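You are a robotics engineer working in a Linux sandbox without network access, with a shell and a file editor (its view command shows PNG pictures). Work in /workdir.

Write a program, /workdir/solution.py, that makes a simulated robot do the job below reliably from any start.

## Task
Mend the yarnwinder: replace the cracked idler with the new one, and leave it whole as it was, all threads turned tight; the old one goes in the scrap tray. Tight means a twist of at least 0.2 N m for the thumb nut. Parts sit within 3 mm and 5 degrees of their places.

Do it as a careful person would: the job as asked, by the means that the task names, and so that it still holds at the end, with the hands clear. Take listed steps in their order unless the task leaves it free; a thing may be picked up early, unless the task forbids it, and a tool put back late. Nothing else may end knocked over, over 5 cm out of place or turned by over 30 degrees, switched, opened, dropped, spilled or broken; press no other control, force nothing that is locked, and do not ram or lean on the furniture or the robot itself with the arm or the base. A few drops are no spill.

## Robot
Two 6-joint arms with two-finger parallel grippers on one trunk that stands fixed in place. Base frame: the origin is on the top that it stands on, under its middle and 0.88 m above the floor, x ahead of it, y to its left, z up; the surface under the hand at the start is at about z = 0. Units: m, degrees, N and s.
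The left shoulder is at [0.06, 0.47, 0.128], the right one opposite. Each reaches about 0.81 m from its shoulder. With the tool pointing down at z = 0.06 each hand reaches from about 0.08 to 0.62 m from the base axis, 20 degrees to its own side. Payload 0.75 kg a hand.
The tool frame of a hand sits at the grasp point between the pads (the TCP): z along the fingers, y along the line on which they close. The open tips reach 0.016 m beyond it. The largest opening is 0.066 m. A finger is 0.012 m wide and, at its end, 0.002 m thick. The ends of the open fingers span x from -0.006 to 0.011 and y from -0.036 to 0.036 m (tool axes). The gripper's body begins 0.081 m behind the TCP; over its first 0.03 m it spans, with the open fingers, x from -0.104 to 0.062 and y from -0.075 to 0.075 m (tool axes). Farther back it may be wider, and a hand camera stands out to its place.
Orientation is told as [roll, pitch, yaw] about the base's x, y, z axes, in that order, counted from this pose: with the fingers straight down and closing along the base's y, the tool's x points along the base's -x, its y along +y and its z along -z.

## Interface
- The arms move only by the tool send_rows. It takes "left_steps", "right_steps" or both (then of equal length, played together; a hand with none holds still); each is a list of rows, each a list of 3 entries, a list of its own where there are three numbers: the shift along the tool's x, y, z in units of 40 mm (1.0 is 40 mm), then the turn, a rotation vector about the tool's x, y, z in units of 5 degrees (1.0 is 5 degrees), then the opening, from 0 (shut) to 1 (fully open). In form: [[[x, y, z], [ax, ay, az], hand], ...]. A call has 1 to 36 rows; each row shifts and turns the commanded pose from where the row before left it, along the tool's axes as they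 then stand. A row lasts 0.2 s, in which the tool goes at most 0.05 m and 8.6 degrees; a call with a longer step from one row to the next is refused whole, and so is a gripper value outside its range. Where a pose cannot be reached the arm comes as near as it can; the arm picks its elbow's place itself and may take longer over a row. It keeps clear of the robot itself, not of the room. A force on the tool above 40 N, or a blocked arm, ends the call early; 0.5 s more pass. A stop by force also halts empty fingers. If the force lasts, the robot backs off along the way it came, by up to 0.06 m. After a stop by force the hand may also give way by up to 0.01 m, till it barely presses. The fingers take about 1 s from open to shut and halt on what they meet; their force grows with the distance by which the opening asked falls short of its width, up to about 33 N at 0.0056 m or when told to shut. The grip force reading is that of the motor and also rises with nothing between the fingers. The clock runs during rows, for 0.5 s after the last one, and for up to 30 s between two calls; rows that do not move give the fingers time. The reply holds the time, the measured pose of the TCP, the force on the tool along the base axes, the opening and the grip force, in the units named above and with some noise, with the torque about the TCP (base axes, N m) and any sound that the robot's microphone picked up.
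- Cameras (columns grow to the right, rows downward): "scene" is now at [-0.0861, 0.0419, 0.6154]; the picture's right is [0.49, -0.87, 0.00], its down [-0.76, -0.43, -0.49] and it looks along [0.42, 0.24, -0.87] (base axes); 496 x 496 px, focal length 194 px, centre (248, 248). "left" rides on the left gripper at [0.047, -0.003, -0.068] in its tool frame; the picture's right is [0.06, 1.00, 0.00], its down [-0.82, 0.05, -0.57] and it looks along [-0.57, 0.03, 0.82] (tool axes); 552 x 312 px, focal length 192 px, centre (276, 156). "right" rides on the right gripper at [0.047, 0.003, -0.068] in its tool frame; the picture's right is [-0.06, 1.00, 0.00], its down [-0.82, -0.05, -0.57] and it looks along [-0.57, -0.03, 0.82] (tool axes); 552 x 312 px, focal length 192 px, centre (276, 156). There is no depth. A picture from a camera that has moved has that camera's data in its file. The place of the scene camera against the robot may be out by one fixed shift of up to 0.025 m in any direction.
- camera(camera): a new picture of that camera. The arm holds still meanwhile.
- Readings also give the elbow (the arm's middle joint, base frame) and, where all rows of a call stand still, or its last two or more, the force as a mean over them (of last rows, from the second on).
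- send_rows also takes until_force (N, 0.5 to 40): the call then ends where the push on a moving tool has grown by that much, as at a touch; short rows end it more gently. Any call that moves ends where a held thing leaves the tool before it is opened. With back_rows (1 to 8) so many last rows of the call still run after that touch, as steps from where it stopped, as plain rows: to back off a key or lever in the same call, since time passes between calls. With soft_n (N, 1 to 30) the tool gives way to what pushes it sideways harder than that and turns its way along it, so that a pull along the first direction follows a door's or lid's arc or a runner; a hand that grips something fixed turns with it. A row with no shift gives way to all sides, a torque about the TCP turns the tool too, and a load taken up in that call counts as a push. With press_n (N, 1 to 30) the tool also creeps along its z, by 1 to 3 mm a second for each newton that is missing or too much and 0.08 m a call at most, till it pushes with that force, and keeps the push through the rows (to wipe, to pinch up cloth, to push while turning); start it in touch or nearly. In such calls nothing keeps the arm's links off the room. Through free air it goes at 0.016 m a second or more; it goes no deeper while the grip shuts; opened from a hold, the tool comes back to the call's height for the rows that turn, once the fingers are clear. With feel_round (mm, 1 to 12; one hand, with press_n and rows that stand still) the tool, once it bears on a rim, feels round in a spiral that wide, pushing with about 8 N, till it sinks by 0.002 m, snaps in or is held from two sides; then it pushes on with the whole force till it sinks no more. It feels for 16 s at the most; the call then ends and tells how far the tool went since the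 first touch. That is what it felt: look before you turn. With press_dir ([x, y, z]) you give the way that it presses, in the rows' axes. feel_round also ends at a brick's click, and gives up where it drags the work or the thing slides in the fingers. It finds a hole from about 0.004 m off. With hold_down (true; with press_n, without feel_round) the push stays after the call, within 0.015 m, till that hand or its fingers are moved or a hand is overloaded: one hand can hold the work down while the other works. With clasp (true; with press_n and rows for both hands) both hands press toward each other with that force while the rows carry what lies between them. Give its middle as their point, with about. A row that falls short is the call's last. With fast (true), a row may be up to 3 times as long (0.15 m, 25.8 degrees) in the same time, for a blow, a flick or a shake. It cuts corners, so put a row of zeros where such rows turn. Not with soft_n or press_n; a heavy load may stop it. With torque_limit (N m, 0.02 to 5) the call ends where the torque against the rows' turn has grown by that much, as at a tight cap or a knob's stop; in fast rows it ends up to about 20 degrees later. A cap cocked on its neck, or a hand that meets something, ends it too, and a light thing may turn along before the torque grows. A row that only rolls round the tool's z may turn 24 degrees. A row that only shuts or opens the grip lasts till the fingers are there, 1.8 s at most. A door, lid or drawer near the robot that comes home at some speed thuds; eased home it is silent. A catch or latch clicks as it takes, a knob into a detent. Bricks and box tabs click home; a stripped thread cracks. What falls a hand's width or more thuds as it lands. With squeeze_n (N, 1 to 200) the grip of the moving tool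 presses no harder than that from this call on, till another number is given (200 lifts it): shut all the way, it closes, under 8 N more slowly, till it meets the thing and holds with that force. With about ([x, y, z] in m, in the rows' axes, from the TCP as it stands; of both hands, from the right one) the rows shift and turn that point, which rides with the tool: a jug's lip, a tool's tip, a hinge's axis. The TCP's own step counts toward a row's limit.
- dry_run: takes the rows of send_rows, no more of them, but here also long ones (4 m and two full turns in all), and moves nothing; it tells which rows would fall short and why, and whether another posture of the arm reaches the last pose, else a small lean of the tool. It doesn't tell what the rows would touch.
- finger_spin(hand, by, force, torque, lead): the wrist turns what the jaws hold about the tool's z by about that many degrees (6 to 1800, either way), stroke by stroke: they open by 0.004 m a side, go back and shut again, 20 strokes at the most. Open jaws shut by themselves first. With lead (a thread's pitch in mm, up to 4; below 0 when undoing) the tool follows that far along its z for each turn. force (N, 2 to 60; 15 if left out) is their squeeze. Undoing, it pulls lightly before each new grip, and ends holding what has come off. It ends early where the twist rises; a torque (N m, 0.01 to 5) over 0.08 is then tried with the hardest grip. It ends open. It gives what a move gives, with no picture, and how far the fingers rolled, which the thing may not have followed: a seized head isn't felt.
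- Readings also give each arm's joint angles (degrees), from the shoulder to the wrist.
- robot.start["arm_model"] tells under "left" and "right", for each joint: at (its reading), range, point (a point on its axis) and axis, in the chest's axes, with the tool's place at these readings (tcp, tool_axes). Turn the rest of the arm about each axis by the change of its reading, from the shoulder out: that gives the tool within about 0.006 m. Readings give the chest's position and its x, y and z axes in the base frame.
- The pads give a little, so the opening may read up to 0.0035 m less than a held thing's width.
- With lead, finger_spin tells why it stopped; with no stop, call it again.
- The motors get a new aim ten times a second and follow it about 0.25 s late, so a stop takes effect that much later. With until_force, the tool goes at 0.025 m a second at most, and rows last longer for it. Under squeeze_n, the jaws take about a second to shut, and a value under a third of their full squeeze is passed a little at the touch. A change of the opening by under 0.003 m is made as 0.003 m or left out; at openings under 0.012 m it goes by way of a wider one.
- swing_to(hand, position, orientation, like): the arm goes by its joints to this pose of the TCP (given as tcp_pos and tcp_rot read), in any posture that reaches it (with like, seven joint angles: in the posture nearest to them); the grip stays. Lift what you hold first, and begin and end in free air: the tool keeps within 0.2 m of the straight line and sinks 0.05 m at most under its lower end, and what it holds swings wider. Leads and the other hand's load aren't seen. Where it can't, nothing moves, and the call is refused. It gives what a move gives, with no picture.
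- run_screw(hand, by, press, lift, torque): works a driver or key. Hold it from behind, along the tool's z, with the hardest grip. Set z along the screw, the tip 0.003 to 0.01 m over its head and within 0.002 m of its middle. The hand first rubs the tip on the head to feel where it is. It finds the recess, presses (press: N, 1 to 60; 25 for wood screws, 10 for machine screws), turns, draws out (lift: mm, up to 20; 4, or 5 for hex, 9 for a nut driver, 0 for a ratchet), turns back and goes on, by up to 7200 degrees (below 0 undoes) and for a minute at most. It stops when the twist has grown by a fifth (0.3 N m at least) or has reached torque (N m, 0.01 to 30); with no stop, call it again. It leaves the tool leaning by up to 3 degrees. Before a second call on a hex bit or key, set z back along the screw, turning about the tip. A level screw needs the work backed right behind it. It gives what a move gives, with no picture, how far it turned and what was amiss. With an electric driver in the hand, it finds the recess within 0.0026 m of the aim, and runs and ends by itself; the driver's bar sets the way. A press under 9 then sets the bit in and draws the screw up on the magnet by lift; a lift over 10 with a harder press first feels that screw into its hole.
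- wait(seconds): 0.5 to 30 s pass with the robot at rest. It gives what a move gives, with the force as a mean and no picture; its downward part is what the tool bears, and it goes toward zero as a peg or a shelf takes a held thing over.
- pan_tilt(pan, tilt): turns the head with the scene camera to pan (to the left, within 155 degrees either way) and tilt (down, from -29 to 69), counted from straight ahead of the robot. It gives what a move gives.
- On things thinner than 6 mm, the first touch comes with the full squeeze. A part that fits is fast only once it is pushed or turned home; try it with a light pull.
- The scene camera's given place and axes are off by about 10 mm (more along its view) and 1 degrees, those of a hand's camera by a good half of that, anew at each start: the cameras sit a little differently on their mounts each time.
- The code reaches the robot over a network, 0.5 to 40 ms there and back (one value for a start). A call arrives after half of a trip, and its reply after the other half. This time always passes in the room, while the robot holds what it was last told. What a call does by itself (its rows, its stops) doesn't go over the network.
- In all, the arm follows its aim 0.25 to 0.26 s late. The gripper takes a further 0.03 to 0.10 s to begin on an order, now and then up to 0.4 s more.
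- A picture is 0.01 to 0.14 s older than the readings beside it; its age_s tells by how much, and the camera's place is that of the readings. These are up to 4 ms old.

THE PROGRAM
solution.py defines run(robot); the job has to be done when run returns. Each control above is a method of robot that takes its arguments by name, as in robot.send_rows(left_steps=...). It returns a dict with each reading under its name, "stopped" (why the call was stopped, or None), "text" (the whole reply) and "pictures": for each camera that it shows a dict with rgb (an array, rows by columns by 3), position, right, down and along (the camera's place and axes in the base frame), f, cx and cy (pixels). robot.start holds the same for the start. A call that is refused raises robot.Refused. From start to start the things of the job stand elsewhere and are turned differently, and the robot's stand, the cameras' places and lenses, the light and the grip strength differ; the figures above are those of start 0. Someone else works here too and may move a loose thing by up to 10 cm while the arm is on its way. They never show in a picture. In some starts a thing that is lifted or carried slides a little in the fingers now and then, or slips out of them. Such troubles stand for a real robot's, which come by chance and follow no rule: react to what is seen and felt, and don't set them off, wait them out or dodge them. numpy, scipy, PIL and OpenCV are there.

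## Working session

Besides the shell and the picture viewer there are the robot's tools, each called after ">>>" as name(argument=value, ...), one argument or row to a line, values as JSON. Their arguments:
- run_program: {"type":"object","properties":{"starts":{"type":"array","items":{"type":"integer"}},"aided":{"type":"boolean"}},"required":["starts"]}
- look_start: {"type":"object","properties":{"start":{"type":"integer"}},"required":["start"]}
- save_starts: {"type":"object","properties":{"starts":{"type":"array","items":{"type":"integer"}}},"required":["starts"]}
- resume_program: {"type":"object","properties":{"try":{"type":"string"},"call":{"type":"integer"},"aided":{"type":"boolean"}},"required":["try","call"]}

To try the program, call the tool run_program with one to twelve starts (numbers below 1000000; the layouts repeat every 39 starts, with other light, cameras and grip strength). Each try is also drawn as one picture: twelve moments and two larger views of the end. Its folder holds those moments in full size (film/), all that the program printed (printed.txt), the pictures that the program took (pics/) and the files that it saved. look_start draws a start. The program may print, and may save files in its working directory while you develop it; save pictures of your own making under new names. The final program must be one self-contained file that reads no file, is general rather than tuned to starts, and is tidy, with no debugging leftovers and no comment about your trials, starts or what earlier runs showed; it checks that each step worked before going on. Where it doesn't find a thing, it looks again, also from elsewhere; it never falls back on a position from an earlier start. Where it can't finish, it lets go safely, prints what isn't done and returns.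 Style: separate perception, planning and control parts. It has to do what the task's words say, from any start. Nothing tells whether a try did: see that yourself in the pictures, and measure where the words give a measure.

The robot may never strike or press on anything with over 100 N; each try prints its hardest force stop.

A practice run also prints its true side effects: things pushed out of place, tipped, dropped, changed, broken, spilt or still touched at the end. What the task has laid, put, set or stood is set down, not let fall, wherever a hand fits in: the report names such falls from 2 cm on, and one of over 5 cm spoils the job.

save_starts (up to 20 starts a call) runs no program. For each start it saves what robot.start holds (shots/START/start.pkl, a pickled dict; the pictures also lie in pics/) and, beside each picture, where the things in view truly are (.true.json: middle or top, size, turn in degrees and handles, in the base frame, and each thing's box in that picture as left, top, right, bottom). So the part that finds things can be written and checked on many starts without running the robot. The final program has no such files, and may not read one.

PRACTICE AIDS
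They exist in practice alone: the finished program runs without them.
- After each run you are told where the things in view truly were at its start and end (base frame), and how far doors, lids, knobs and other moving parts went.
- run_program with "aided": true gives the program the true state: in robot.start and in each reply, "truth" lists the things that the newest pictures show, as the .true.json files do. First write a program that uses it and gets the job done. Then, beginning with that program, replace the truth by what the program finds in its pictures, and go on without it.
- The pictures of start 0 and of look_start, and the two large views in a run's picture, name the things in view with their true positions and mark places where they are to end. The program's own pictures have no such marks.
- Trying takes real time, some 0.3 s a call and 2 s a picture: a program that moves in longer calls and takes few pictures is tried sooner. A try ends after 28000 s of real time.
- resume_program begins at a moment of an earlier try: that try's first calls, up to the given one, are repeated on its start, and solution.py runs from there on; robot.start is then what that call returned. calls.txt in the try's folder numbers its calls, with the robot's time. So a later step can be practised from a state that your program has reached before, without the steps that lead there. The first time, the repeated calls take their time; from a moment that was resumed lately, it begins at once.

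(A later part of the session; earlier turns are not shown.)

```bash
cd /workdir; cat src/h_job.py
```

```text
# ======================================================================================================
# Control: the job
# ======================================================================================================

class Hands:
    """Finding, taking and placing things."""

    def __init__(self, robot):
        start = robot.start
        chain = Chain(start["arm_model"]["left"], start["chest position"])
        mount = inverse(pose_read(start, "left")) @ camera_pose(start["pictures"]["left"])
        self.robot, self.world = robot, World(chain, mount, camera_pose(start["pictures"]["scene"]))
        self.arm, self.lookout = Arm(robot, self.world), Lookout(robot, self.world)
        self.planner, self.astray = Planner(self.world, self.lookout.table), None

    def travel(self, goal):
        for leg in self.planner.route(goal):
            self.arm.follow(leg)

    def rise(self, by):
        self.arm.move(flat(z=by) @ self.arm.pose, 8, free=False)

    def locate(self, thing, view):
        """Finds a thing from this view, or else from higher up and from elsewhere."""
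        for number, view in enumerate([view] + self.planner.lookouts(thing)):
            self.travel(self.planner.view(view))
            if self.lookout.find(thing, anywhere=number > 0):
                return
        raise Failed(f"the {thing.name} was not found")

    def look(self, thing, slack=0.5):
        if not self.lookout.confirm(self.lookout.picture(), thing, slack):
            raise Upset(f"the {thing.name} is not where it was")

    def look_past(self, thing):
        """Looks at a thing under the held works, which the wrist turns aside for that."""
        centre = self.arm.aim
        for start, end in ((0, 35), (35, -35), (-35, 0)):
            self.arm.roll(centre, np.linspace(start, end, abs(end - start) // 5 + 1))
            if end:
                self.look(thing, 1)

    def grasp(self, thing, lift=0):
        return above(thing.pose, thing.grip.z + lift, thing.grip.x + thing.lean / 4, lean=thing.lean)

    def face(self, thing):
        """Chooses how the hand is to take a loose round thing, and turns the thing's frame that way."""
        thing.lean = 0
        if thing.period == 1 and thing.parent is None:
            yaw, thing.lean, _ = self.planner.approach(thing)
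            thing.local = thing.local @ flat(yaw=yaw - yaw_of(thing.local))

    def reach(self, thing):
        """Brings the open fingers round a thing."""
        arm, whole = self.arm, self.world.base if thing.rides_on(self.world.base) else thing
        self.face(thing)
        self.locate(whole, self.grasp(thing, 100))
        self.face(thing)
        arm.grip(thing.grip.opening)
        self.travel(self.grasp(thing, 25))
        self.look(whole, 2)
        arm.settle(self.grasp(thing, 22), 1.2)
        arm.move(self.grasp(thing), 6)
        self.centre(thing, whole)

    def centre(self, thing, whole):
        self.look(whole)
        self.arm.settle(self.grasp(thing))
        self.arm.relax()

    def lift(self, thing):
        """Shuts the fingers on a thing and lifts it a little."""
        arm, world = self.arm, self.world
        arm.grip(0)
        if abs(arm.width - thing.grip.width) > 5:
            arm.grip(thing.grip.opening)
            self.lose(thing)
            raise Upset(f"the fingers missed the {thing.name}")
        parent, local, start = thing.parent, thing.local, arm.pose
        world.attach(thing, world.hand, spread(1.5, 0.7, 1, thing.period > 1))
        arm.load = thing.grip.weight
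        arm.move(flat(z=11) @ start, 3, free=False)
        if thing is world.cover:
            for part in (world.crank, world.cone):
                world.loosen(part, spread(0.5, 1.5, 2))
        picture = self.lookout.picture()
        slid = inverse(thing.local)[2, 3] - thing.grip.z
        if slid > 6 or parent is world.base and not self.lookout.winder_stayed(picture):
            arm.move(flat(z=max(slid, 0)) @ start, 3, free=False)
            self.release(parent, local, spread(0.3 if parent else 5, 1), thing.grip.opening)
            raise Upset(f"the {thing.name} did not come away")

    def holding(self, place):
        """The tool pose that puts the held thing there."""
        return place @ inverse(self.world.held.local)

    def release(self, parent, local, deviations, opening=1):
        thing, self.arm.load = self.world.held, 0
        self.arm.relax()
        self.world.put(thing, parent, local, deviations)
        self.arm.grip(opening)

    def lower(self, place):
        """Lowers the held thing onto a place till it is borne. Gives its height over the place."""
        for depth in (3, 7, 11):
            self.arm.move(self.holding(place @ flat(z=-depth)), 2, free=False)
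            height = self.world.held.pose[2, 3] - place[2, 3]
            if height > 2 - depth:
                break
        return height

    def set_down(self, place, parent=None, opening=1):
        """Stands the held thing on the place, which is given on the parent, and lets go."""
        thing, surface = self.world.held, place if parent is None else parent.pose @ place
        self.arm.move(self.holding(surface @ flat(z=5)), 5)
        height = self.lower(surface)
        if height > 7:
            self.lookout.table.block(surface, 40, surface[2, 3] + height)
            raise Upset(f"something is under the {thing.name}")
        self.release(parent, place, spread(5, 0.1, 0.05), opening)
        self.rise(25)
        self.look(parent or thing, 2)
        if share([thing]) < 0.4:
            self.lose(thing)
            raise Upset(f"the {thing.name} is not where it was put")

    def lay_aside(self):
        spot = self.planner.free_spot()
        self.travel(self.holding(spot @ flat(z=20)))
        self.lookout.picture()
        self.set_down(spot)

    def lose(self, thing):
        """Notes that a thing has got away, most likely straight down."""
        self.astray, self.arm.load = thing, 0
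        deviations = Lookout.LEANING if thing is self.world.cover else Lookout.STANDING
        self.world.put(thing, None, levelled(thing.pose), deviations)

    def recover(self):
        """After an upset: draws the hand back, and seeks a thing that has got away."""
        arm = self.arm
        if arm.stopped:
            self.planner.knocks.append(arm.pose)
        if arm.bereft:
            self.lose(self.world.held)
        if not self.world.held and arm.opening == 0:
            arm.grip(1 if self.astray else np.clip((arm.width + 10) / FULL_OPENING, 0.6, 1))
        self.rise(np.clip(180 - arm.pose[2, 3], 1, 30))
        if self.astray:
            self.locate(self.astray, above(place_under(arm.pose), 160, -45))
            self.astray = None


class Job(Hands):
    """The steps of the repair. Each goes on from the state that it finds, so that it can be begun anew."""

    ATTEMPTS = 6
    STROKE = 20             # degrees each way; the fingers must miss the cone
    FIRM, TIGHT = 0.35, 0.45        # N m as read, of which the wrist's own friction is up to 0.15

    def survey(self):
        world, arm = self.world, self.arm
        if not world.base.known:
            self.lookout.begin()
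        if np.linalg.norm(pose_read(self.robot.start, "right")[:2, 3] - world.base.pose[:2, 3]) < 400:
            self.robot.swing_to(hand="right", position=[0.3, -0.42, 0.33], orientation=[0, 0, 0])
        view = self.planner.view(above(world.base.pose, 265, -60))
        arm.swing(view)
        self.locate(world.hand, view)
        self.locate(world.base, view)
        for x, z, yaw in ((-40, 220, 40), (-40, 220, -40), (-110, 170, 0)):
            arm.move(self.planner.view(above(world.base.pose, z, x, yaw=yaw)), 25)
            self.look(world.base)
        self.crank_yaw = yaw_of(world.crank.seen_from(world.base))
        for thing, turn in ((world.tray, -25), (world.new, 25)):
            xy = thing.pose[:2, 3]
            self.locate(thing, above(flat(*xy, 0, self.planner.bearing(xy) + turn), 180, -30))
        self.lookout.map_from_head()

    def take(self, thing):
        if self.world.held is not thing:
            self.reach(thing)
            if thing is self.world.nut and thing.parent is self.world.base:
                self.undo_nut()
            self.lift(thing)
        if thing.lean:
            self.lay_aside()
            self.take(thing)

    # ---- the nut

    @property
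    def nut_gap(self):
        return self.world.nut.local[2, 3] - COVER_TOP

    def roll_nut(self, centre, angles, openings=None):
        """Turns the wrist, which ends with the nut in the fingers. Gives the twist."""
        self.arm.roll(centre, angles, openings)
        if abs(self.arm.width - self.world.nut.grip.width) > 3:
            raise Upset("the fingers are not on the nut")
        return self.arm.twist

    def free_nut(self, centre):
        self.arm.send([self.arm.aim] * 4 + [centre], [self.world.nut.grip.opening] * 5)

    def measure_nut(self):
        self.world.loosen(self.world.nut, spread(z=1.5))
        self.centre(self.world.nut, self.world.base)

    def strokes(self, sense, count):
        """Turns the nut, in with sense 1 and out with -1, and measures it again. Tells whether it got firm."""
        centre, angles = self.arm.aim, sense * self.STROKE * np.array([1, 0, -1, -1, 0, 1, 1, 1])
        openings = [self.world.nut.grip.opening] * 3 + [0] * 5
        firm = any(self.roll_nut(centre, angles, openings) > self.FIRM and sense > 0 for _ in range(count))
        self.free_nut(centre)
        self.measure_nut()
        return firm

    def undo_nut(self):
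        for _ in range(12):
            last = self.nut_gap > THREAD_TOP - COVER_TOP - 0.8
            self.strokes(-1, 20 if last else 10)
            if last:
                return
        raise Failed("the nut does not come off")

    def tighten_nut(self):
        """Turns the nut in till it is tight, or till it is firm and the fingers slide on it again and again."""
        twists = []
        while max(twists, default=0) < self.TIGHT and sum(twist > self.FIRM for twist in twists) < 3:
            if len(twists) > 30:
                raise Upset("the nut does not get tight")
            twists.append(self.wring())
            if twists[-1] > self.FIRM:
                self.measure_nut()
        if self.nut_gap > 2.5:
            raise Upset("the nut binds before it is down")
        print(f"The nut is tight at a reading of {max(twists):.2f} N m.")

    def wring(self):
        """One stroke in small steps, till the nut is tight or the fingers slide. Gives the greatest twist."""
        centre, angle, twist, most = self.arm.aim, -self.STROKE, 0, 0
        self.roll_nut(centre, [angle] * 5, [self.world.nut.grip.opening] + [0] * 4)
        while angle < self.STROKE and most < self.TIGHT and (most <= self.FIRM or twist > most - 0.07):
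            angle = min(self.STROKE, angle + (10 if most < 0.25 else 3))
            twist = self.roll_nut(centre, [angle] * 3)
            most = max(most, twist)
        self.arm.roll(centre, [angle - 1.5])
        self.free_nut(centre)
        return most

    # ---- fitting parts

    def insert(self, seat, catches):
        """Puts the held thing on the stud, down to the seat. catches are the heights over it where it may stick."""
        arm, world, thing = self.arm, self.world, self.world.held

        def over(lift, x=0, y=0, yaw=0):
            return self.holding(world.base.pose @ flat(x, y, seat + lift, yaw))

        def passes(catch):
            phases = np.arange(12) * np.pi / 6
            circle = np.c_[np.cos(phases), np.sin(phases), world.laden * 2 * np.sin(2 * phases)]
            wiggles = [[over(catch - 6, *off) for off in size * circle] + [over(catch - 6)] for size in (0.8, 1.5, 2.2)]
            for way in [line_between(arm.pose, over(catch - 6), 2)] + wiggles:
                arm.follow(way, free=False)
                if thing.seen_from(world.base)[2, 3] - seat < catch - 2.5:
                    return True
            return False

        self.locate(world.base, over(max(55, catches[0] + 40)))
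        for _ in range(4):
            self.travel(over(catches[0] + 30))
            if not world.laden:
                self.look(world.base)
            arm.move(over(catches[0] + 8), 6)
            (self.look_past if world.laden else self.look)(world.base)
            arm.settle(over(catches[0] + 3), 0.45)
            if all(passes(catch) for catch in catches):
                break
        else:
            raise Upset(f"the {thing.name} does not go on")
        arm.move(over(-2), 3, free=False)
        self.release(world.base, flat(z=seat), spread(0.3, 3, 0.3, 0.3 * (thing.period > 1)), thing.grip.opening)
        self.look(world.base)
        if share([thing]) < 0.5:
            self.lose(thing)
        if self.astray or abs(thing.local[2, 3] - seat) > 1.5:
            raise Upset(f"the {thing.name} is not home")

    # ---- the steps

    def make_new_idler_handy(self):
        """Moves the new idler if it lies too near the pedestal or the place where the works are to stand."""
        if self.world.held is None and self.planner.leeway(self.planner.stance()) < 15:
            self.reach(self.world.new)
            self.lift(self.world.new)
        if self.world.held:
            self.lay_aside()

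    def remove_nut(self):
        self.take(self.world.nut)
        self.lay_aside()

    def park_works(self):
        arm, world = self.arm, self.world
        self.take(world.cover)
        self.locate(world.tray, self.holding(world.tray.pose @ self.planner.stance() @ flat(15, 0, 45)))
        stance = self.planner.stance()

        def over(lift, x=0):
            return self.holding(world.tray.pose @ stance @ flat(x, 0, lift))

        self.locate(world.tray, over(40, 15))
        self.travel(over(38))
        arm.settle(over(30), 1)
        if abs(self.lower(world.tray.pose @ stance)) > 4.5:
            raise Upset("the works do not come to stand on the tray")
        self.release(None, world.tray.pose @ stance, spread(3, 2, 2, 2))
        for part in (world.crank, world.cone):
            world.loosen(part, spread(1, 1.5, 4))
        self.rise(25)
        self.look(world.cover)

    def remove_old_idler(self):
        self.take(self.world.old)
        self.lay_aside()

    def fit_new_idler(self):
        self.take(self.world.new)
        self.insert(IDLER_SEAT, (STUD_TOP - IDLER_SEAT, STUD_SHOULDER - IDLER_SEAT))

    def refit_works(self):
        self.take(self.world.cover)
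        self.insert(0, (STUD_TOP - COVER_FOOT, BASE_TOP - SHAFT_FOOT, STUD_SHOULDER - COVER_FOOT))

    def set_crank(self):
        arm, world, crank = self.arm, self.world, self.world.crank
        for _ in range(5):
            self.locate(world.base, above(world.base.pose, 170, -110))
            self.lookout.find_crank()
            off = wrapped(yaw_of(crank.seen_from(world.base)) - self.crank_yaw)
            if abs(off) < 2:
                return
            self.reach(crank)
            centre = arm.aim
            arm.grip(0)
            arm.roll(centre, np.linspace(0, off, int(abs(off) / 4) + 2))
            arm.grip(crank.grip.opening)
            crank.local = crank.local @ flat(yaw=-off)
        raise Upset("the crank does not stay as it was")

    def refit_nut(self):
        nut = self.world.nut
        if nut.parent is self.world.base:
            self.reach(nut)
        else:
            self.take(nut)
            self.insert(THREAD_TOP, (STUD_TOP - THREAD_TOP,))
            self.centre(nut, self.world.base)
        for _ in range(12):
            if self.nut_gap < 2 or self.strokes(1, int(np.clip((self.nut_gap - 1.6) * 7, 1, 10))):
                return self.tighten_nut()
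        raise Upset("the nut does not take the thread")

    def scrap_old_idler(self):
        world = self.world
        if (np.abs(world.old.seen_from(world.tray)[:3, 3]) < (22, 9, TRAY_FLOOR + 3)).all():
            return
        self.take(world.old)
        places = [flat(z=TRAY_FLOOR, yaw=yaw) for yaw in (90, -90)]
        place = min(places, key=lambda place: abs(self.planner.turn(world.tray.pose @ place)))
        self.locate(world.tray, self.holding(world.tray.pose @ place @ flat(z=70)))
        self.travel(self.holding(world.tray.pose @ place @ flat(z=36)))
        self.look(world.tray, 2)
        self.set_down(place, world.tray, 0.9)

    def persist(self, step):
        for attempt in range(self.ATTEMPTS):
            try:
                if attempt:
                    self.recover()
                return step()
            except Upset as trouble:
                print(f"Beginning anew, because {trouble}.")
        raise Failed("it went wrong again and again")

    def let_go(self):
        """Sets down what the hand holds, in its proper way if that works, and draws the hand clear."""
        for way in (self.park_works if self.world.laden else self.lay_aside, self.lower_here):
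            if self.world.held and not self.arm.bereft:
                with contextlib.suppress(Failed, self.robot.Refused):
                    way()
        with contextlib.suppress(Failed, self.robot.Refused):
            self.rise(max(220 - self.arm.pose[2, 3], 1))

    def lower_here(self):
        arm = self.arm
        while arm.pose[2, 3] > 15:
            goal = flat(z=-8) @ arm.pose
            arm.move(goal, 4, free=False)
            if arm.miss(goal)[2] < -5:
                break
        self.release(None, self.world.held.pose, Lookout.STANDING)

    def steps(self):
        return [self.survey, self.make_new_idler_handy, self.remove_nut, self.park_works, self.remove_old_idler,
                self.fit_new_idler, self.refit_works, self.set_crank, self.refit_nut, self.scrap_old_idler,
                self.set_crank]


def run(robot):
    job = Job(robot)
    steps = job.steps()
    try:
        while steps:
            job.persist(steps[0])
            steps.pop(0)
        print("The yarnwinder is mended.")
    except (Failed, robot.Refused) as trouble:
        print(f"Stopped, because {trouble}. Not done:", ", ".join(step.__name__.replace("_", " ") for step in steps))
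    job.let_go()
```

```bash
cd /workdir; cat src/f_planner.py src/g_arm.py
```

```text
# ======================================================================================================
# Planning
# ======================================================================================================

def gripper_boxes(width):
    """Corners of boxes round the gripper, in the frame of the place under its TCP."""
    half = width / 2
    boxes = [((-20, 20), (-75, 75), 75), ((-65, -30), (-25, 25), 62), ((0, 60), (-40, 40), 95),
             ((60, 104), (-40, 40), 95)]
    for side in (-1, 1):
        boxes += [(xs, (side * half, side * (half + thick)), z)
                  for xs, thick, z in (((-10, 10), 9, -17), ((-16, 21), 21, 0), ((-28, 27), 28, 28))]
    return [np.array(list(itertools.product(xs, ys, [z]))) for xs, ys, z in boxes]


def grown(heights, cells):
    """A height map with all things on it wider by so many cells, or narrower below 0."""
    disc = cv2.getStructuringElement(cv2.MORPH_ELLIPSE, (2 * abs(cells) + 1,) * 2)
    return cv2.dilate(heights, disc) if cells > 0 else cv2.erode(heights, disc)


class Planner:
    """Chooses places and ways for the hand. A stand is a row of x, y and yaw."""

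    TURN_LIMIT = 125        # of the hand against the arm
    HEADROOM, LEAN = 14, 22
    ARM, WRIST = 588, 72    # from shoulder to wrist at most; the wrist's height over the shoulder with the TCP at z = 0

    def __init__(self, world, table):
        self.world, self.table, self.shoulder = world, table, world.chain.points[0, :2]
        self.knocks = []        # tool poses at which the arm was stopped

    def bearing(self, xy):
        off = np.asarray(xy) - self.shoulder
        return np.degrees(np.arctan2(off[..., 1], off[..., 0]))

    def turn(self, place):
        return wrapped(yaw_of(place) - self.bearing(place[:2, 3]))

    def span(self, z):
        """How far from the shoulder the hand gets, pointing down at this height."""
        return np.sqrt(self.ARM ** 2 - (z + self.WRIST) ** 2)

    def ceiling(self, xy):
        """How high the hand gets over these points."""
        return np.sqrt(np.maximum(self.ARM ** 2 - ((xy - self.shoulder) ** 2).sum(-1), 0)) - self.WRIST

    def underside(self, width, lean):
        world, solids = self.world, gripper_boxes(width)
        for thing in world.parts(world.held):
            solids += [carried(FINGERS_DOWN @ thing.seen_from(world.hand), solid.corners) for solid in thing.solids]
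        image = plan_view([carried(leant(lean), corners) for corners in solids], np.array([-150, -150]), (61, 61), -1)
        rows, columns = np.nonzero(np.isfinite(image))
        return np.c_[Table.STEP * columns - 150, Table.STEP * rows - 150, image[rows, columns]]

    def floors(self, stands, width, lean, margins, without=None):
        """For each margin and stand, the TCP's height at which the hand or its load would come that near a thing."""
        heights, points = self.table.image(self.world, without), self.underside(width, lean)
        spots = (stands[:, :1] + 1j * stands[:, 1:2]
                 + np.exp(1j * np.radians(stands[:, 2:])) * (points[:, 0] + 1j * points[:, 1]))
        cells = ((np.stack([spots.real, spots.imag], -1) - Table.ORIGIN) / Table.STEP).round().astype(int)
        columns, rows = np.moveaxis(np.clip(cells, 0, Table.SIZE - 1), -1, 0)
        return np.array([(grown(heights, margin // Table.STEP)[rows, columns] - points[:, 2]).max(1)
                         for margin in margins])

    def room(self, stands, z, without=None, width=FULL_OPENING, lean=0):
        """How far, from -10 to 40 mm, the open hand and its load keep from other things with the TCP at this height."""
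        z = max(z, -self.underside(width, lean)[:, 2].min())
        return 5 * (self.floors(stands, width, lean, range(-10, 36, 5), without) <= z + 4).sum(0) - 10

    def route(self, goal):
        """Tool poses that lead to the goal in three legs: up, across and down. A load is kept as low as is safe."""
        start = self.world.hand.pose
        ends = np.array([[*tool[:3, 3], self.turn(place_under(tool))] for tool in (start, goal)])
        if np.linalg.norm(ends[1, :2] - ends[0, :2]) < 8 and abs(ends[1, 3] - ends[0, 3]) < 5:
            return [line_between(start, goal, 12)]
        count = int(max(np.linalg.norm(ends[1, :2] - ends[0, :2]) / 15, abs(ends[1, 3] - ends[0, 3]) / 4)) + 2
        x, y, z, turn = np.linspace(*ends, count).T
        stands = np.c_[x, y, turn + self.bearing(np.c_[x, y])]
        floors = np.maximum(*[self.floors(stands, self.world.width, lean_of(tool), [15])[0]
                              for tool in (start, goal)]) + self.HEADROOM
        z = np.maximum(floors, z.min() if self.world.held else max(z.max(), floors.max()))
        z = np.minimum(np.maximum.accumulate(z), np.maximum.accumulate(z[::-1])[::-1])
        z = np.minimum(z, np.maximum(floors, self.ceiling(np.c_[x, y])))
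        leans = np.linspace(lean_of(start), lean_of(goal), count)
        way = [above(flat(x, y, 0, yaw), height, lean=lean) for (x, y, yaw), height, lean in zip(stands, z, leans)]
        across = [pose for here, there in zip(way, way[1:]) for pose in line_between(here, there, 22)]
        up, down = line_between(start, way[0], 12), line_between(way[-1], goal, 12)
        legs = [up, across] if len(up) > 1 else [up + across]
        return legs + [down] if len(down) > 1 else legs[:-1] + [legs[-1] + down]

    def stands_at(self, centres):
        """Stands over the centres, with the hand turned every way that the arm allows."""
        turns = np.arange(-105, 106, 15)
        return np.c_[np.repeat(centres, len(turns), 0), (self.bearing(centres)[:, None] + turns).ravel()]

    def swing_needed(self, stands):
        now = self.turn(place_under(self.world.hand.pose))
        return np.abs(wrapped(stands[:, 2] - self.bearing(stands[:, :2])) - now)

    def knocks_at(self, stand, lean):
        """How often the hand has met something when it stood about so."""
        tool = above(flat(stand[0], stand[1], 0, stand[2]), 0, lean=lean)
        return sum(np.linalg.norm((knock - tool)[:2, 3]) < 30 and np.linalg.norm(step_between(knock, tool)[3:]) < 0.35
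                   for knock in self.knocks)

    def approach(self, thing):
        """The yaw and lean at which the hand best comes down on a round thing, and the room that it has there.

        Both fingers should be at one height. The hand leans only where it finds no room upright. Near the
        pedestal it has to stay in line with the arm, and nearer still to lean away as well.
        """
        stands, options = self.stands_at(thing.pose[None, :2, 3]), []
        distance = np.linalg.norm(stands[0, :2] - self.shoulder)
        slant = np.abs([flat(yaw=yaw)[:3, 1] @ thing.pose[:3, 2] for yaw in stands[:, 2]])
        turns = np.abs(wrapped(stands[:, 2] - self.bearing(stands[:, :2])))
        for lean in (self.LEAN,) if distance < 160 else (0, self.LEAN, -self.LEAN):
            room = self.room(stands, thing.pose[2, 3] + thing.grip.z, thing, thing.grip.opening * FULL_OPENING, lean)
            cramp = np.maximum(np.minimum(150 + turns, 198) - lean * np.cos(np.radians(turns)) - distance, 0)
            knocks = np.array([self.knocks_at(stand, lean) for stand in stands])
            merit = room + 40 * (room > 0) - 42 * (lean != 0) - 60 * (slant + knocks) - 4 * cramp
            options += zip(merit - self.swing_needed(stands) / 20, stands[:, 2], itertools.repeat(lean), room)
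        return max(options)[1:]

    def free_spot(self):
        """A place on the bare table for the held thing, handy to the winder but clear of its tall parts.

        The new idler is also kept away from the tray, where the works are to stand.
        """
        world, centres = self.world, grid(np.arange(100, 421, 15), np.arange(-100, 451, 15))
        x, y, _ = carried(inverse(world.base.pose), np.c_[centres, np.zeros(len(centres))]).T
        reach = np.linalg.norm(centres - self.shoulder, axis=1)
        fit = (np.hypot(np.maximum(np.abs(x) - 120, 0), y) > 115) & (reach > 200) & (reach < 520)
        stands = self.stands_at(centres[fit & (np.linalg.norm(centres, axis=1) > 160)])
        room = np.minimum(self.room(stands, 0), self.room(stands, 0, lean=lean_of(inverse(world.held.local))))
        if room.max() < 15:
            raise Failed("there is no free spot on the table")
        way = np.linalg.norm(stands[:, :2] - world.hand.pose[:2, 3], axis=1)
        near_tray = np.maximum(200 - np.linalg.norm(stands[:, :2] - world.tray.pose[:2, 3], axis=1), 0)
        cost = way / 15 + self.swing_needed(stands) / 20 + (world.held is world.new) * near_tray / 3
        x, y, yaw = stands[np.argmax(np.where(room < 15, -np.inf, room - cost))]
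        return flat(x, y, 0, yaw)

    def leeway(self, stance):
        """The room that the upright hand has round the new idler while the works stand so on the tray."""
        world = self.world
        with world.supposing(world.cover, world.tray, stance):
            _, lean, room = self.approach(world.new)
        return 0 if lean else room

    def stance(self):
        """How the works can stand on the tray, in its frame: the drive shaft in a corner, both wheels on the rim."""
        world = self.world
        grasp = above(flat(), world.cover.grip.z, world.cover.grip.x)

        def merit(option):
            tool = world.tray.pose @ option @ grasp
            with world.supposing(world.cover, world.hand, inverse(grasp)):
                room = self.room(np.array([[*tool[:2, 3], yaw_of(place_under(tool))]]), tool[2, 3], world.tray)[0]
            turn = self.turn(world.tray.pose @ option)
            swing = abs(turn) + abs(turn - self.turn(world.base.pose))
            return min(room, 25) + 25 * (room > 0) + 1.5 * np.clip(self.leeway(option), 0, 20) - swing / 20

        options = [flat(yaw=half) @ flat(-36, -23.5 * side, -1.5, 20.5 * side) @ flat(-DRIVE_X)
                   for half in (0, 180) for side in (-1, 1)]
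        options = [option for option in options if abs(self.turn(world.tray.pose @ option)) < self.TURN_LIMIT]
        return max(options, key=merit)

    def view(self, tool):
        """The tool pose moved clear of all things, within reach, and aside where the held works would hide the view."""
        sides = [tool @ flat(y=side * self.world.laden * (40 + tool[2, 3] / 2)) for side in (-1, 1)]
        tool = min(sides, key=lambda pose: np.linalg.norm((pose - self.world.hand.pose)[:2, 3])
                   + 5 * max(np.linalg.norm(pose[:2, 3] - self.shoulder), 500))
        stand = np.array([[*tool[:2, 3], yaw_of(place_under(tool))]])
        z = max(tool[2, 3], self.floors(stand, self.world.width, lean_of(tool), [15])[0, 0] + self.HEADROOM)
        off = tool[:2, 3] - self.shoulder
        return frame(tool[:3, :3], (*(self.shoulder + off * min(1, self.span(z) / np.linalg.norm(off))), z))

    def lookouts(self, thing):
        """High tool poses from which to seek a thing: first round where it was, then over the rest of the table."""
        x, y = np.clip(thing.pose[:2, 3], (150, -20), (360, 400))
        centres = [(x, y, 0), (x, y, 70), (x, y, -70), (200, 120, -30), (250, 330, 0), (250, 330, -80)]
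        return [above(flat(x, y, 0, self.bearing((x, y)) + turn), 240, -50) for x, y, turn in centres]


# ======================================================================================================
# Control: the arm
# ======================================================================================================

def pose_read(reply, side):
    rot = Rotation.from_euler("xyz", reply[side + "_tcp_rot"], degrees=True).as_matrix()
    return frame(rot, 1000 * np.array(reply[side + "_tcp_pos"])) @ FINGERS_DOWN


def camera_pose(shot):
    rot = Rotation.from_matrix(np.transpose([shot["right"], shot["down"], shot["along"]])).as_matrix()
    return frame(rot, 1000 * np.array(shot["position"]))


class Arm:
    """The left arm. Its soft joints trail their aim, by friction either way, by the load and by a learnt droop."""

    FRICTION = np.radians([0.13, 0.95, 0.55, 0.12, 0.25, 0.1])
    STIFFNESS = 137e3       # N mm / rad

    def __init__(self, robot, world):
        self.robot, self.world, self.chain = robot, world, world.chain
        self.droop, self.opening, self.load = np.zeros(6), 1.0, 0.0
        self.read(robot.start)
        self.aim = self.chain.pose(self.joints)

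    @property
    def pose(self):
        return self.world.hand.pose

    @property
    def lag(self):
        return self.chain.solve(self.aim, self.joints) - self.joints

    @property
    def bereft(self):
        return self.world.held is not None and self.width < self.world.held.grip.width - 10

    def read(self, reply):
        self.joints = self.chain.solve(pose_read(reply, "left"), np.radians(reply["left_joint angles"])[Chain.JOINTS])
        self.width, self.twist = 1000 * reply["left_width"], reply["left_torque"][2]
        self.world.arm_moved(self.joints, self.width)
        self.stopped = reply["stopped"]
        trouble = self.stopped or "out of reach" in reply["text"] and "a pose was out of reach"
        if trouble:
            self.aim = self.chain.pose(self.joints + (0 if self.stopped else self.give(self.joints)))
        if self.bereft:
            raise Upset(f"the {self.world.held.name} slipped out of the fingers")
        if trouble:
            raise Upset("the arm was stopped: " + trouble)

    def joints_for(self, goal, near):
        return self.chain.solve(goal, near + self.world.joint_error) - self.world.joint_error

    def give(self, joints):
        """How far the joints rest from their aim, friction aside."""
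        tool, twists = self.chain.forward(joints)
        return self.droop + self.load / self.STIFFNESS * twists.T @ (0, 0, 1, tool[1, 3], -tool[0, 3], 0)

    def send(self, aims, openings=None):
        """Plays commanded poses, one a row."""
        rows = list(zip(aims, openings or [self.opening] * len(aims)))
        for first in range(0, len(rows), 36):
            steps = []
            for aim, self.opening in rows[first:first + 36]:
                step, self.aim = step_between(self.aim, aim), aim
                steps.append([(step[:3] / 40).tolist(), (np.degrees(step[3:]) / 5).tolist(), float(self.opening)])
            self.read(self.robot.send_rows(left_steps=steps))

    def swing(self, goal):
        joints = self.joints_for(goal, self.joints)
        self.aim = self.chain.pose(joints + self.give(joints))
        self.read(self.robot.swing_to(
            hand="left", position=(self.aim[:3, 3] / 1000).tolist(), like=np.insert(np.degrees(joints), 2, 0).tolist(),
            orientation=Rotation.from_matrix((self.aim @ FINGERS_DOWN)[:3, :3]).as_euler("xyz", degrees=True).tolist()))

    def follow(self, poses, free=True):
        """Leads the tool through the poses, aiming each joint past its place by its friction."""
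        joints, sense, run, aims = self.joints, np.zeros(6), np.zeros(6), []
        for pose in poses:
            change = self.joints_for(pose, joints) - joints
            turning = np.where(np.abs(change) > np.radians(0.05) / len(poses), np.sign(change), sense)
            joints, sense, run = joints + change, turning, np.where(turning == sense, run, 0) + np.abs(change)
            aim = self.chain.pose(joints + self.give(joints) + sense * self.FRICTION)
            aims += line_between(aims[-1] if aims else self.aim, aim, 45, 8)
        self.send(aims)
        if free:
            surplus = self.lag - self.give(self.joints) - sense * self.FRICTION
            self.droop += (run > np.radians(0.25)) * np.clip(surplus, -0.008, 0.008) * (0.1, 0.4, 0.3, 0.1, 0.1, 0.1)

    def move(self, goal, pace=15, free=True):
        self.follow(line_between(self.pose, goal, pace), free)

    def miss(self, goal):
        return step_between(goal, self.pose)

    def settle(self, goal, within=0.7):
        for _ in range(5):
            miss = self.miss(goal)
            if np.linalg.norm(miss[:2]) < within and abs(miss[2]) < 1.5 and np.abs(miss[3:]).max() < np.radians(0.6):
                break
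            self.move(goal)

    def relax(self):
        """Takes back the push on whatever the tool touches."""
        self.send(line_between(self.aim, self.chain.pose(self.joints + self.give(self.joints)), 45, 8))

    def grip(self, opening):
        self.send([self.aim] * 4, [opening] * 4)

    def roll(self, centre, angles, openings=None):
        """Turns the wrist alone, to each of the angles from the aim centre; positive is clockwise from above."""
        self.send([centre @ flat(yaw=angle) for angle in angles], openings)
```

```bash
cd /workdir; cat src/a_geometry.py src/b_models.py
```

```text
"""Mends the yarnwinder with the left arm.

The thumb nut comes off, the wheel cover is lifted together with the wheels, crank and cone (the
"works") and stood on the scrap tray, the idlers are swapped, and all goes back in reverse order.

Lengths are in mm and poses are 4 x 4 matrices. The winder's frame has its origin on the table under
the idler's stud, with x toward the cone.
"""
import contextlib
import itertools
from collections import namedtuple

import cv2
import numpy as np
from scipy.spatial import ConvexHull
from scipy.spatial.transform import Rotation


class Failed(Exception):
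    """A step could not be done."""


class Upset(Failed):
    """Something is not as expected, and the step has to begin anew."""


# ======================================================================================================
# Geometry
# ======================================================================================================

FINGERS_DOWN = np.diag([-1.0, 1.0, -1.0, 1.0])


def frame(rot=np.eye(3), pos=(0, 0, 0)):
    pose = np.eye(4)
    pose[:3, :3], pose[:3, 3] = rot, pos
    return pose


def flat(x=0, y=0, z=0, yaw=0):
    cos, sin = np.cos(np.radians(yaw)), np.sin(np.radians(yaw))
    return frame([[cos, -sin, 0], [sin, cos, 0], [0, 0, 1]], (x, y, z))


def leant(angle):
    """A pose with its z leaning toward x."""
    return frame(Rotation.from_euler("y", angle, degrees=True).as_matrix())


def yaw_of(pose):
    return np.degrees(np.arctan2(pose[1, 0], pose[0, 0]))


def lean_of(tool):
    """How far the hand leans the way its camera looks."""
    return np.degrees(np.arcsin(np.clip(tool[2, 0], -1, 1)))


def levelled(pose):
    """The pose on the table right under this one."""
    return flat(pose[0, 3], pose[1, 3], 0, yaw_of(pose))


def above(place, z, x=0, y=0, yaw=0, lean=0):
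    """Tool pose with the fingers down over a place; the camera looks along the place's x."""
    return place @ flat(x, y, z, yaw) @ leant(lean) @ FINGERS_DOWN


def place_under(tool):
    return levelled(tool @ FINGERS_DOWN)


def wrapped(angle):
    return (angle + 180) % 360 - 180


def inverse(pose):
    return frame(pose[:3, :3].T, -pose[:3, :3].T @ pose[:3, 3])


def carried(pose, points):
    return np.asarray(points) @ pose[:3, :3].T + pose[:3, 3]


def turn_of(rot):
    return Rotation.from_matrix(rot).as_rotvec()


def nudged(pose, step):
    """The pose after a shift and a turn (rotation vector) in its own axes."""
    return pose @ frame(Rotation.from_rotvec(step[3:]).as_matrix(), step[:3])


def step_between(start, end):
    change = inverse(start) @ end
    return np.r_[change[:3, 3], turn_of(change[:3, :3])]


def line_between(start, end, shift, turn=5.0):
    """Poses on the straight way to end, at most shift mm and turn degrees apart."""
    step = step_between(start, end)
    count = int(np.ceil(max(1, np.linalg.norm(step[:3]) / shift, np.degrees(np.linalg.norm(step[3:])) / turn)))
    return [nudged(start, step * k / count) for k in range(1, count + 1)]


def grid(xs, ys):
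    return np.stack(np.meshgrid(xs, ys), -1).reshape(-1, 2)


class Chain:
    """Kinematics of one arm."""

    JOINTS = [0, 1, 3, 4, 5, 6]

    def __init__(self, model, chest):
        self.rest = np.radians(model["at"])[self.JOINTS]
        self.points = 1000 * (np.array(model["point"])[self.JOINTS] + chest)
        self.axes = np.array(model["axis"], float)[self.JOINTS]
        self.axes /= np.linalg.norm(self.axes, axis=1, keepdims=True)
        self.tool = frame(Rotation.from_matrix(np.transpose(model["tool_axes"])).as_matrix(),
                          1000 * (np.array(model["tcp"]) + chest))

    def forward(self, joints):
        """The tool's pose, and each joint's twist (velocity at the origin, axis) as a column."""
        link, twists = np.eye(4), []
        turns = Rotation.from_rotvec(self.axes * (joints - self.rest)[:, None]).as_matrix()
        for point, axis, turn in zip(self.points, self.axes, turns):
            twists.append((carried(link, point), link[:3, :3] @ axis))
            link = link @ frame(turn, point - turn @ point)
        points, axes = np.transpose(twists, (1, 0, 2))
        return link @ self.tool, np.c_[np.cross(points, axes), axes].T

    def pose(self, joints):
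        return self.forward(joints)[0]

    def solve(self, goal, joints):
        for _ in range(30):
            pose, twists = self.forward(joints)
            turn = turn_of(goal[:3, :3] @ pose[:3, :3].T)
            step = np.linalg.solve(twists, np.r_[goal[:3, 3] - pose[:3, 3] - np.cross(turn, pose[:3, 3]), turn])
            joints = joints + step / max(1, 3 * np.abs(step).max())
            if np.abs(step).max() < 1e-5:
                return joints
        raise Upset("a pose is out of the arm's reach")


# ======================================================================================================
# Perception: shapes and colours of the things
# ======================================================================================================

PAINTS = {
    "any": (128, 128, 128), "table": (95, 165, 152), "base": (64, 100, 118), "base side": (46, 84, 96),
    "cover": (163, 174, 145), "cover side": (126, 143, 116), "cone": (146, 164, 147), "red": (160, 68, 66),
    "red side": (96, 45, 40), "knob": (150, 145, 100), "brass": (100, 84, 32), "black": (34, 42, 38),
    "hole": (62, 68, 54), "white": (195, 216, 201), "brown": (82, 69, 49), "yellow": (172, 173, 116),
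    "tray": (108, 51, 49), "brass side": (92, 92, 44),
}
SCATTER = {"brass": (1.4, 2.5, 1.6), "brass side": (2, 2, 1.8)}     # where a paint varies more than most
PAINT = {name: index for index, name in enumerate(PAINTS)}


class Hull:
    """A convex solid. Its lines, pairs of end points, are the edges to look for in a picture."""

    rough = 0.15            # how far its edges may lie off the true ones

    def __init__(self, corners, side, top=None, lines=()):
        self.corners, self.lines = np.array(corners, float), np.array(lines, float).reshape(-1, 2, 3)
        self.planes = np.unique(ConvexHull(self.corners).equations.round(6), axis=0)
        self.side, self.top = PAINT[side], PAINT[top or side]

    def hit(self, eye, rays):
        slope = rays @ self.planes[:, :3].T
        depth = -(self.planes[:, :3] @ eye + self.planes[:, 3]) / np.where(slope == 0, 1e-12, slope)
        entry = np.where(slope < 0, depth, -np.inf)
        near, far = entry.max(1), np.where(slope >= 0, depth, np.inf).min(1)
        paint = np.where(self.planes[entry.argmax(1), 2] > 0.7, self.top, self.side)
        return np.where((near < far) & (near > 0), near, np.inf), paint

    def edges(self, eye, spacing):
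        """Points on the edges, each with its tangent."""
        return np.vstack([np.zeros((0, 6))] + [points_along(start, end, spacing) for start, end in self.lines])


class Round:
    """An upright cylinder or cone frustum. edges names those to look for: foot, top and sides."""

    def __init__(self, x, heights, radii, side, top=None, edges="foot top sides", rough=Hull.rough):
        self.rough = rough
        self.x, self.heights, self.radii = x, np.array(heights, float), np.ones(2) * radii
        self.side, self.top, self.sought = PAINT[side], PAINT[top or side], edges.split()
        self.taper = (self.radii[1] - self.radii[0]) / (self.heights[1] - self.heights[0])
        self.corners = np.vstack([self.rim(end, 12)[:, :3] for end in (0, 1)])

    def rim(self, end, count):
        angles = np.arange(count) * 2 * np.pi / count
        cos, sin, radius = np.cos(angles), np.sin(angles), self.radii[end]
        return np.c_[self.x + radius * cos, radius * sin, np.full(count, self.heights[end]), -sin, cos, 0 * cos]

    def hit(self, eye, rays):
        off, radius = eye[:2] - (self.x, 0), self.radii[0] + self.taper * (eye[2] - self.heights[0])
        a = (rays[:, :2] ** 2).sum(1) - (self.taper * rays[:, 2]) ** 2
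        b = rays[:, :2] @ off - radius * self.taper * rays[:, 2]
        end = int(eye[2] > self.heights[1])
        with np.errstate(all="ignore"):
            wall = (-b - np.sqrt(b * b - a * (off @ off - radius ** 2))) / a
            z = eye[2] + wall * rays[:, 2]
            wall = np.where((wall > 0) & (z >= self.heights[0]) & (z <= self.heights[1]), wall, np.inf)
            cap = (self.heights[end] - eye[2]) / rays[:, 2]
            inside = np.linalg.norm(off + cap[:, None] * rays[:, :2], axis=1) < self.radii[end]
            cap = np.where(inside & (cap > 0), cap, np.inf)
        return np.minimum(wall, cap), np.where(cap < wall, self.top, self.side)

    def edges(self, eye, spacing):
        """Points on the rims and on the outline as seen from eye, each with its tangent."""
        found = [self.rim(end, max(12, int(2 * np.pi * self.radii[end] / spacing)))
                 for end, name in enumerate(("foot", "top")) if name in self.sought]
        off, radius = eye[:2] - (self.x, 0), self.radii[0] + self.taper * (eye[2] - self.heights[0])
        if "sides" in self.sought and np.linalg.norm(off) > abs(radius):
            for angle in np.arctan2(off[1], off[0]) + np.array([-1, 1]) * np.arccos(radius / np.linalg.norm(off)):
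                ends = np.c_[self.x + self.radii * np.cos(angle), self.radii * np.sin(angle), self.heights]
                found.append(points_along(*ends, spacing))
        return np.vstack([np.zeros((0, 6))] + found)


class Squashed:
    """A soft solid, pressed narrower along y."""

    def __init__(self, solid, factor):
        self.solid, self.scale, self.rough = solid, np.array([1, factor, 1]), solid.rough
        self.corners = solid.corners * self.scale

    def hit(self, eye, rays):
        return self.solid.hit(eye / self.scale, rays / self.scale)

    def edges(self, eye, spacing):
        return self.solid.edges(eye / self.scale, spacing) * np.tile(self.scale, 2)


def points_along(start, end, spacing):
    count = max(1, int(np.linalg.norm(end - start) / spacing))
    return np.c_[start + np.outer((np.arange(count) + 0.5) / count, end - start), np.tile(end - start, (count, 1))]


def box(xs, ys, zs, side, top=None, lines=None):
    corners = list(itertools.product(xs, ys, zs))
    if lines is None:
        lines = [(corners[k], corners[k | bit]) for k in range(8) for bit in (1, 2, 4) if not k & bit]
    return Hull(corners, side, top, lines)


def spot(x, z, radius, paint):
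    """A round patch or hole in a level face."""
    return Round(x, (z, z + 0.05), radius, paint, edges="top")


def idler_shape(tyre, hub):
    return [Round(0, (0, 1.1), (26, 27), tyre, edges=""), Round(0, (1.1, 14), 27, tyre),
            Round(0, (14, 15.5), (27, 25), tyre, edges=""), spot(0, 15.5, 18.5, hub), spot(0, 15.55, 5.6, "hole")]


def tray_shape():
    solids = [box((-45, 45), (-32, 32), (0, TRAY_FLOOR), "tray", lines=())]
    for yaw in (0, 90, 180, 270):
        foot, rim, half = (36, 37.5, 48) if yaw % 180 else (49.4, 49.9, 35.5)
        faces = [(foot, 0), (rim, 28)]
        corners = [(x - inward, y, z) for x, z in faces for inward in (0, 4) for y in (-half, half)]
        lines = [((x, 10 - half, z), (x, half - 10, z)) for x, z in faces]
        solids.append(Hull(carried(flat(yaw=yaw), corners), "tray", lines=carried(flat(yaw=yaw), lines)))
    return solids


def finger_shape(width):
    """Both fingers in the tool's frame, at this opening."""
    blade = np.array([(6.2, -0.1, 16.85), (-3.5, -0.1, 16.85), (-26.9, 6.4, -47), (6.2, 2.2, 16.85),
                      (15.5, 22.8, -30), (-3.5, 2.2, 16.85), (-26.9, 25, -47), (15.5, 5, -30), (14, 7, -60),
                      (14, 25, -60)])
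    knuckle = np.array([(x, y, z) for x, z in ((14, -28), (24, -41), (28, -50), (26, -60), (8, -60)) for y in (5, 24)])
    rail = np.array(list(itertools.product((-20, 20), (0, 75 - width / 2), (-81, -60))))
    solids = []
    for side in (-1, 1):
        corners, *others = [(part + (1.8, width / 2, 0)) * (1, side, 1) for part in (blade, knuckle, rail)]
        solids.append(Hull(corners, "black", lines=corners[[(0, 1), (1, 2), (3, 4)], :]))
        solids += [Hull(part, "any") for part in others]
    return solids


DRIVE_X, SPINDLE_X = -55.4, 47.0    # the shafts, along the winder
BASE_TOP, IDLER_SEAT, STUD_TOP, COVER_FOOT, COVER_TOP = 24.0, 27.0, 66.5, 46.0, 55.0
SHAFT_FOOT, THREAD_TOP, STUD_SHOULDER, TRAY_FLOOR = 9.0, 62.3, 54.0, 4.0
SEATS = {"nut": THREAD_TOP, "old idler": IDLER_SEAT, "new idler": IDLER_SEAT}       # where they rest loose on the stud

SHAPES = {
    "base": [box((-109.5, 130.5), (-48, 48), (0, BASE_TOP), "base side", "base"),
             box((-101.2, -90), (-27, 27), (BASE_TOP, 45.8), "base side", "base"),
             box((79.1, 90.5), (-27, 27), (BASE_TOP, 45.8), "base side", "base"),
             spot(DRIVE_X, BASE_TOP, 4.4, "black"), spot(SPINDLE_X, BASE_TOP, 4.4, "black"),
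             Round(0, (BASE_TOP, 26.2), 9, "brass", edges="foot top"),
             Round(0, (26.2, STUD_SHOULDER), 4, "any", edges=""),
             Round(0, (STUD_SHOULDER, STUD_TOP), 3, "any", edges=""),
             Round(115, (BASE_TOP, 100), 2, "any", edges=""), Round(115, (100, 117), 8, "any", edges="")],
    "cover": [box((-101.5, 90.5), (-27, 27), (COVER_FOOT, COVER_TOP), "cover side", "cover"),
              spot(0, COVER_TOP, 5.7, "hole")],
    "crank": [Round(0, (SHAFT_FOOT, 27), 4, "any", edges=""), Round(0, (27, 43), 27, "any", edges=""),
              Round(0, (56, 86), 11, "red side", "red"), box((-55.5, 0), (-7, 7), (80, 86), "red side", "red"),
              Round(-47.5, (86, 115), 8.1, "knob", edges="sides")],
    "cone": [Round(0, (SHAFT_FOOT, 27), 4, "any", edges=""), Round(0, (27, 43), 19, "any", edges=""),
             Round(0, (57, 60), 24, "cone", edges="top"), Round(0, (60, 65), (24, 17.6), "cone", edges=""),
             Round(0, (65, 136), (17.6, 14.55), "cone"), Round(0, (136, 140.5), (14.55, 12.3), "cone", edges="top")],
    "nut": [Round(0, (0, 3.6), 9, "any", edges=""), Round(0, (3.6, 13.5), 13.4, "brass side", "brass", rough=0.6),
            Round(0, (13.5, 13.55), 4.3, "any", edges="")],
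    "old idler": idler_shape("brown", "yellow"),
    "new idler": idler_shape("black", "white"),
    "tray": tray_shape(),
}

PERIODS = {"tray": 180, "nut": 1, "cone": 1, "old idler": 1, "new idler": 1}    # degrees; 1 for what is round

FULL_OPENING = 66.0
Grip = namedtuple("Grip", "x z width opening weight")   # the TCP in the thing's frame, the held width, the opening, N
GRIPS = {"nut": Grip(0, 21, 26.5, 0.54, 0.5), "cover": Grip(-12.4, 61.5, 53, 1, 4.4), "crank": Grip(0, 88, 21, 0.6, 0),
         "old idler": Grip(1.6, 19.5, 50, 1, 0.4), "new idler": Grip(1.6, 19.5, 50, 1, 0.4)}
```

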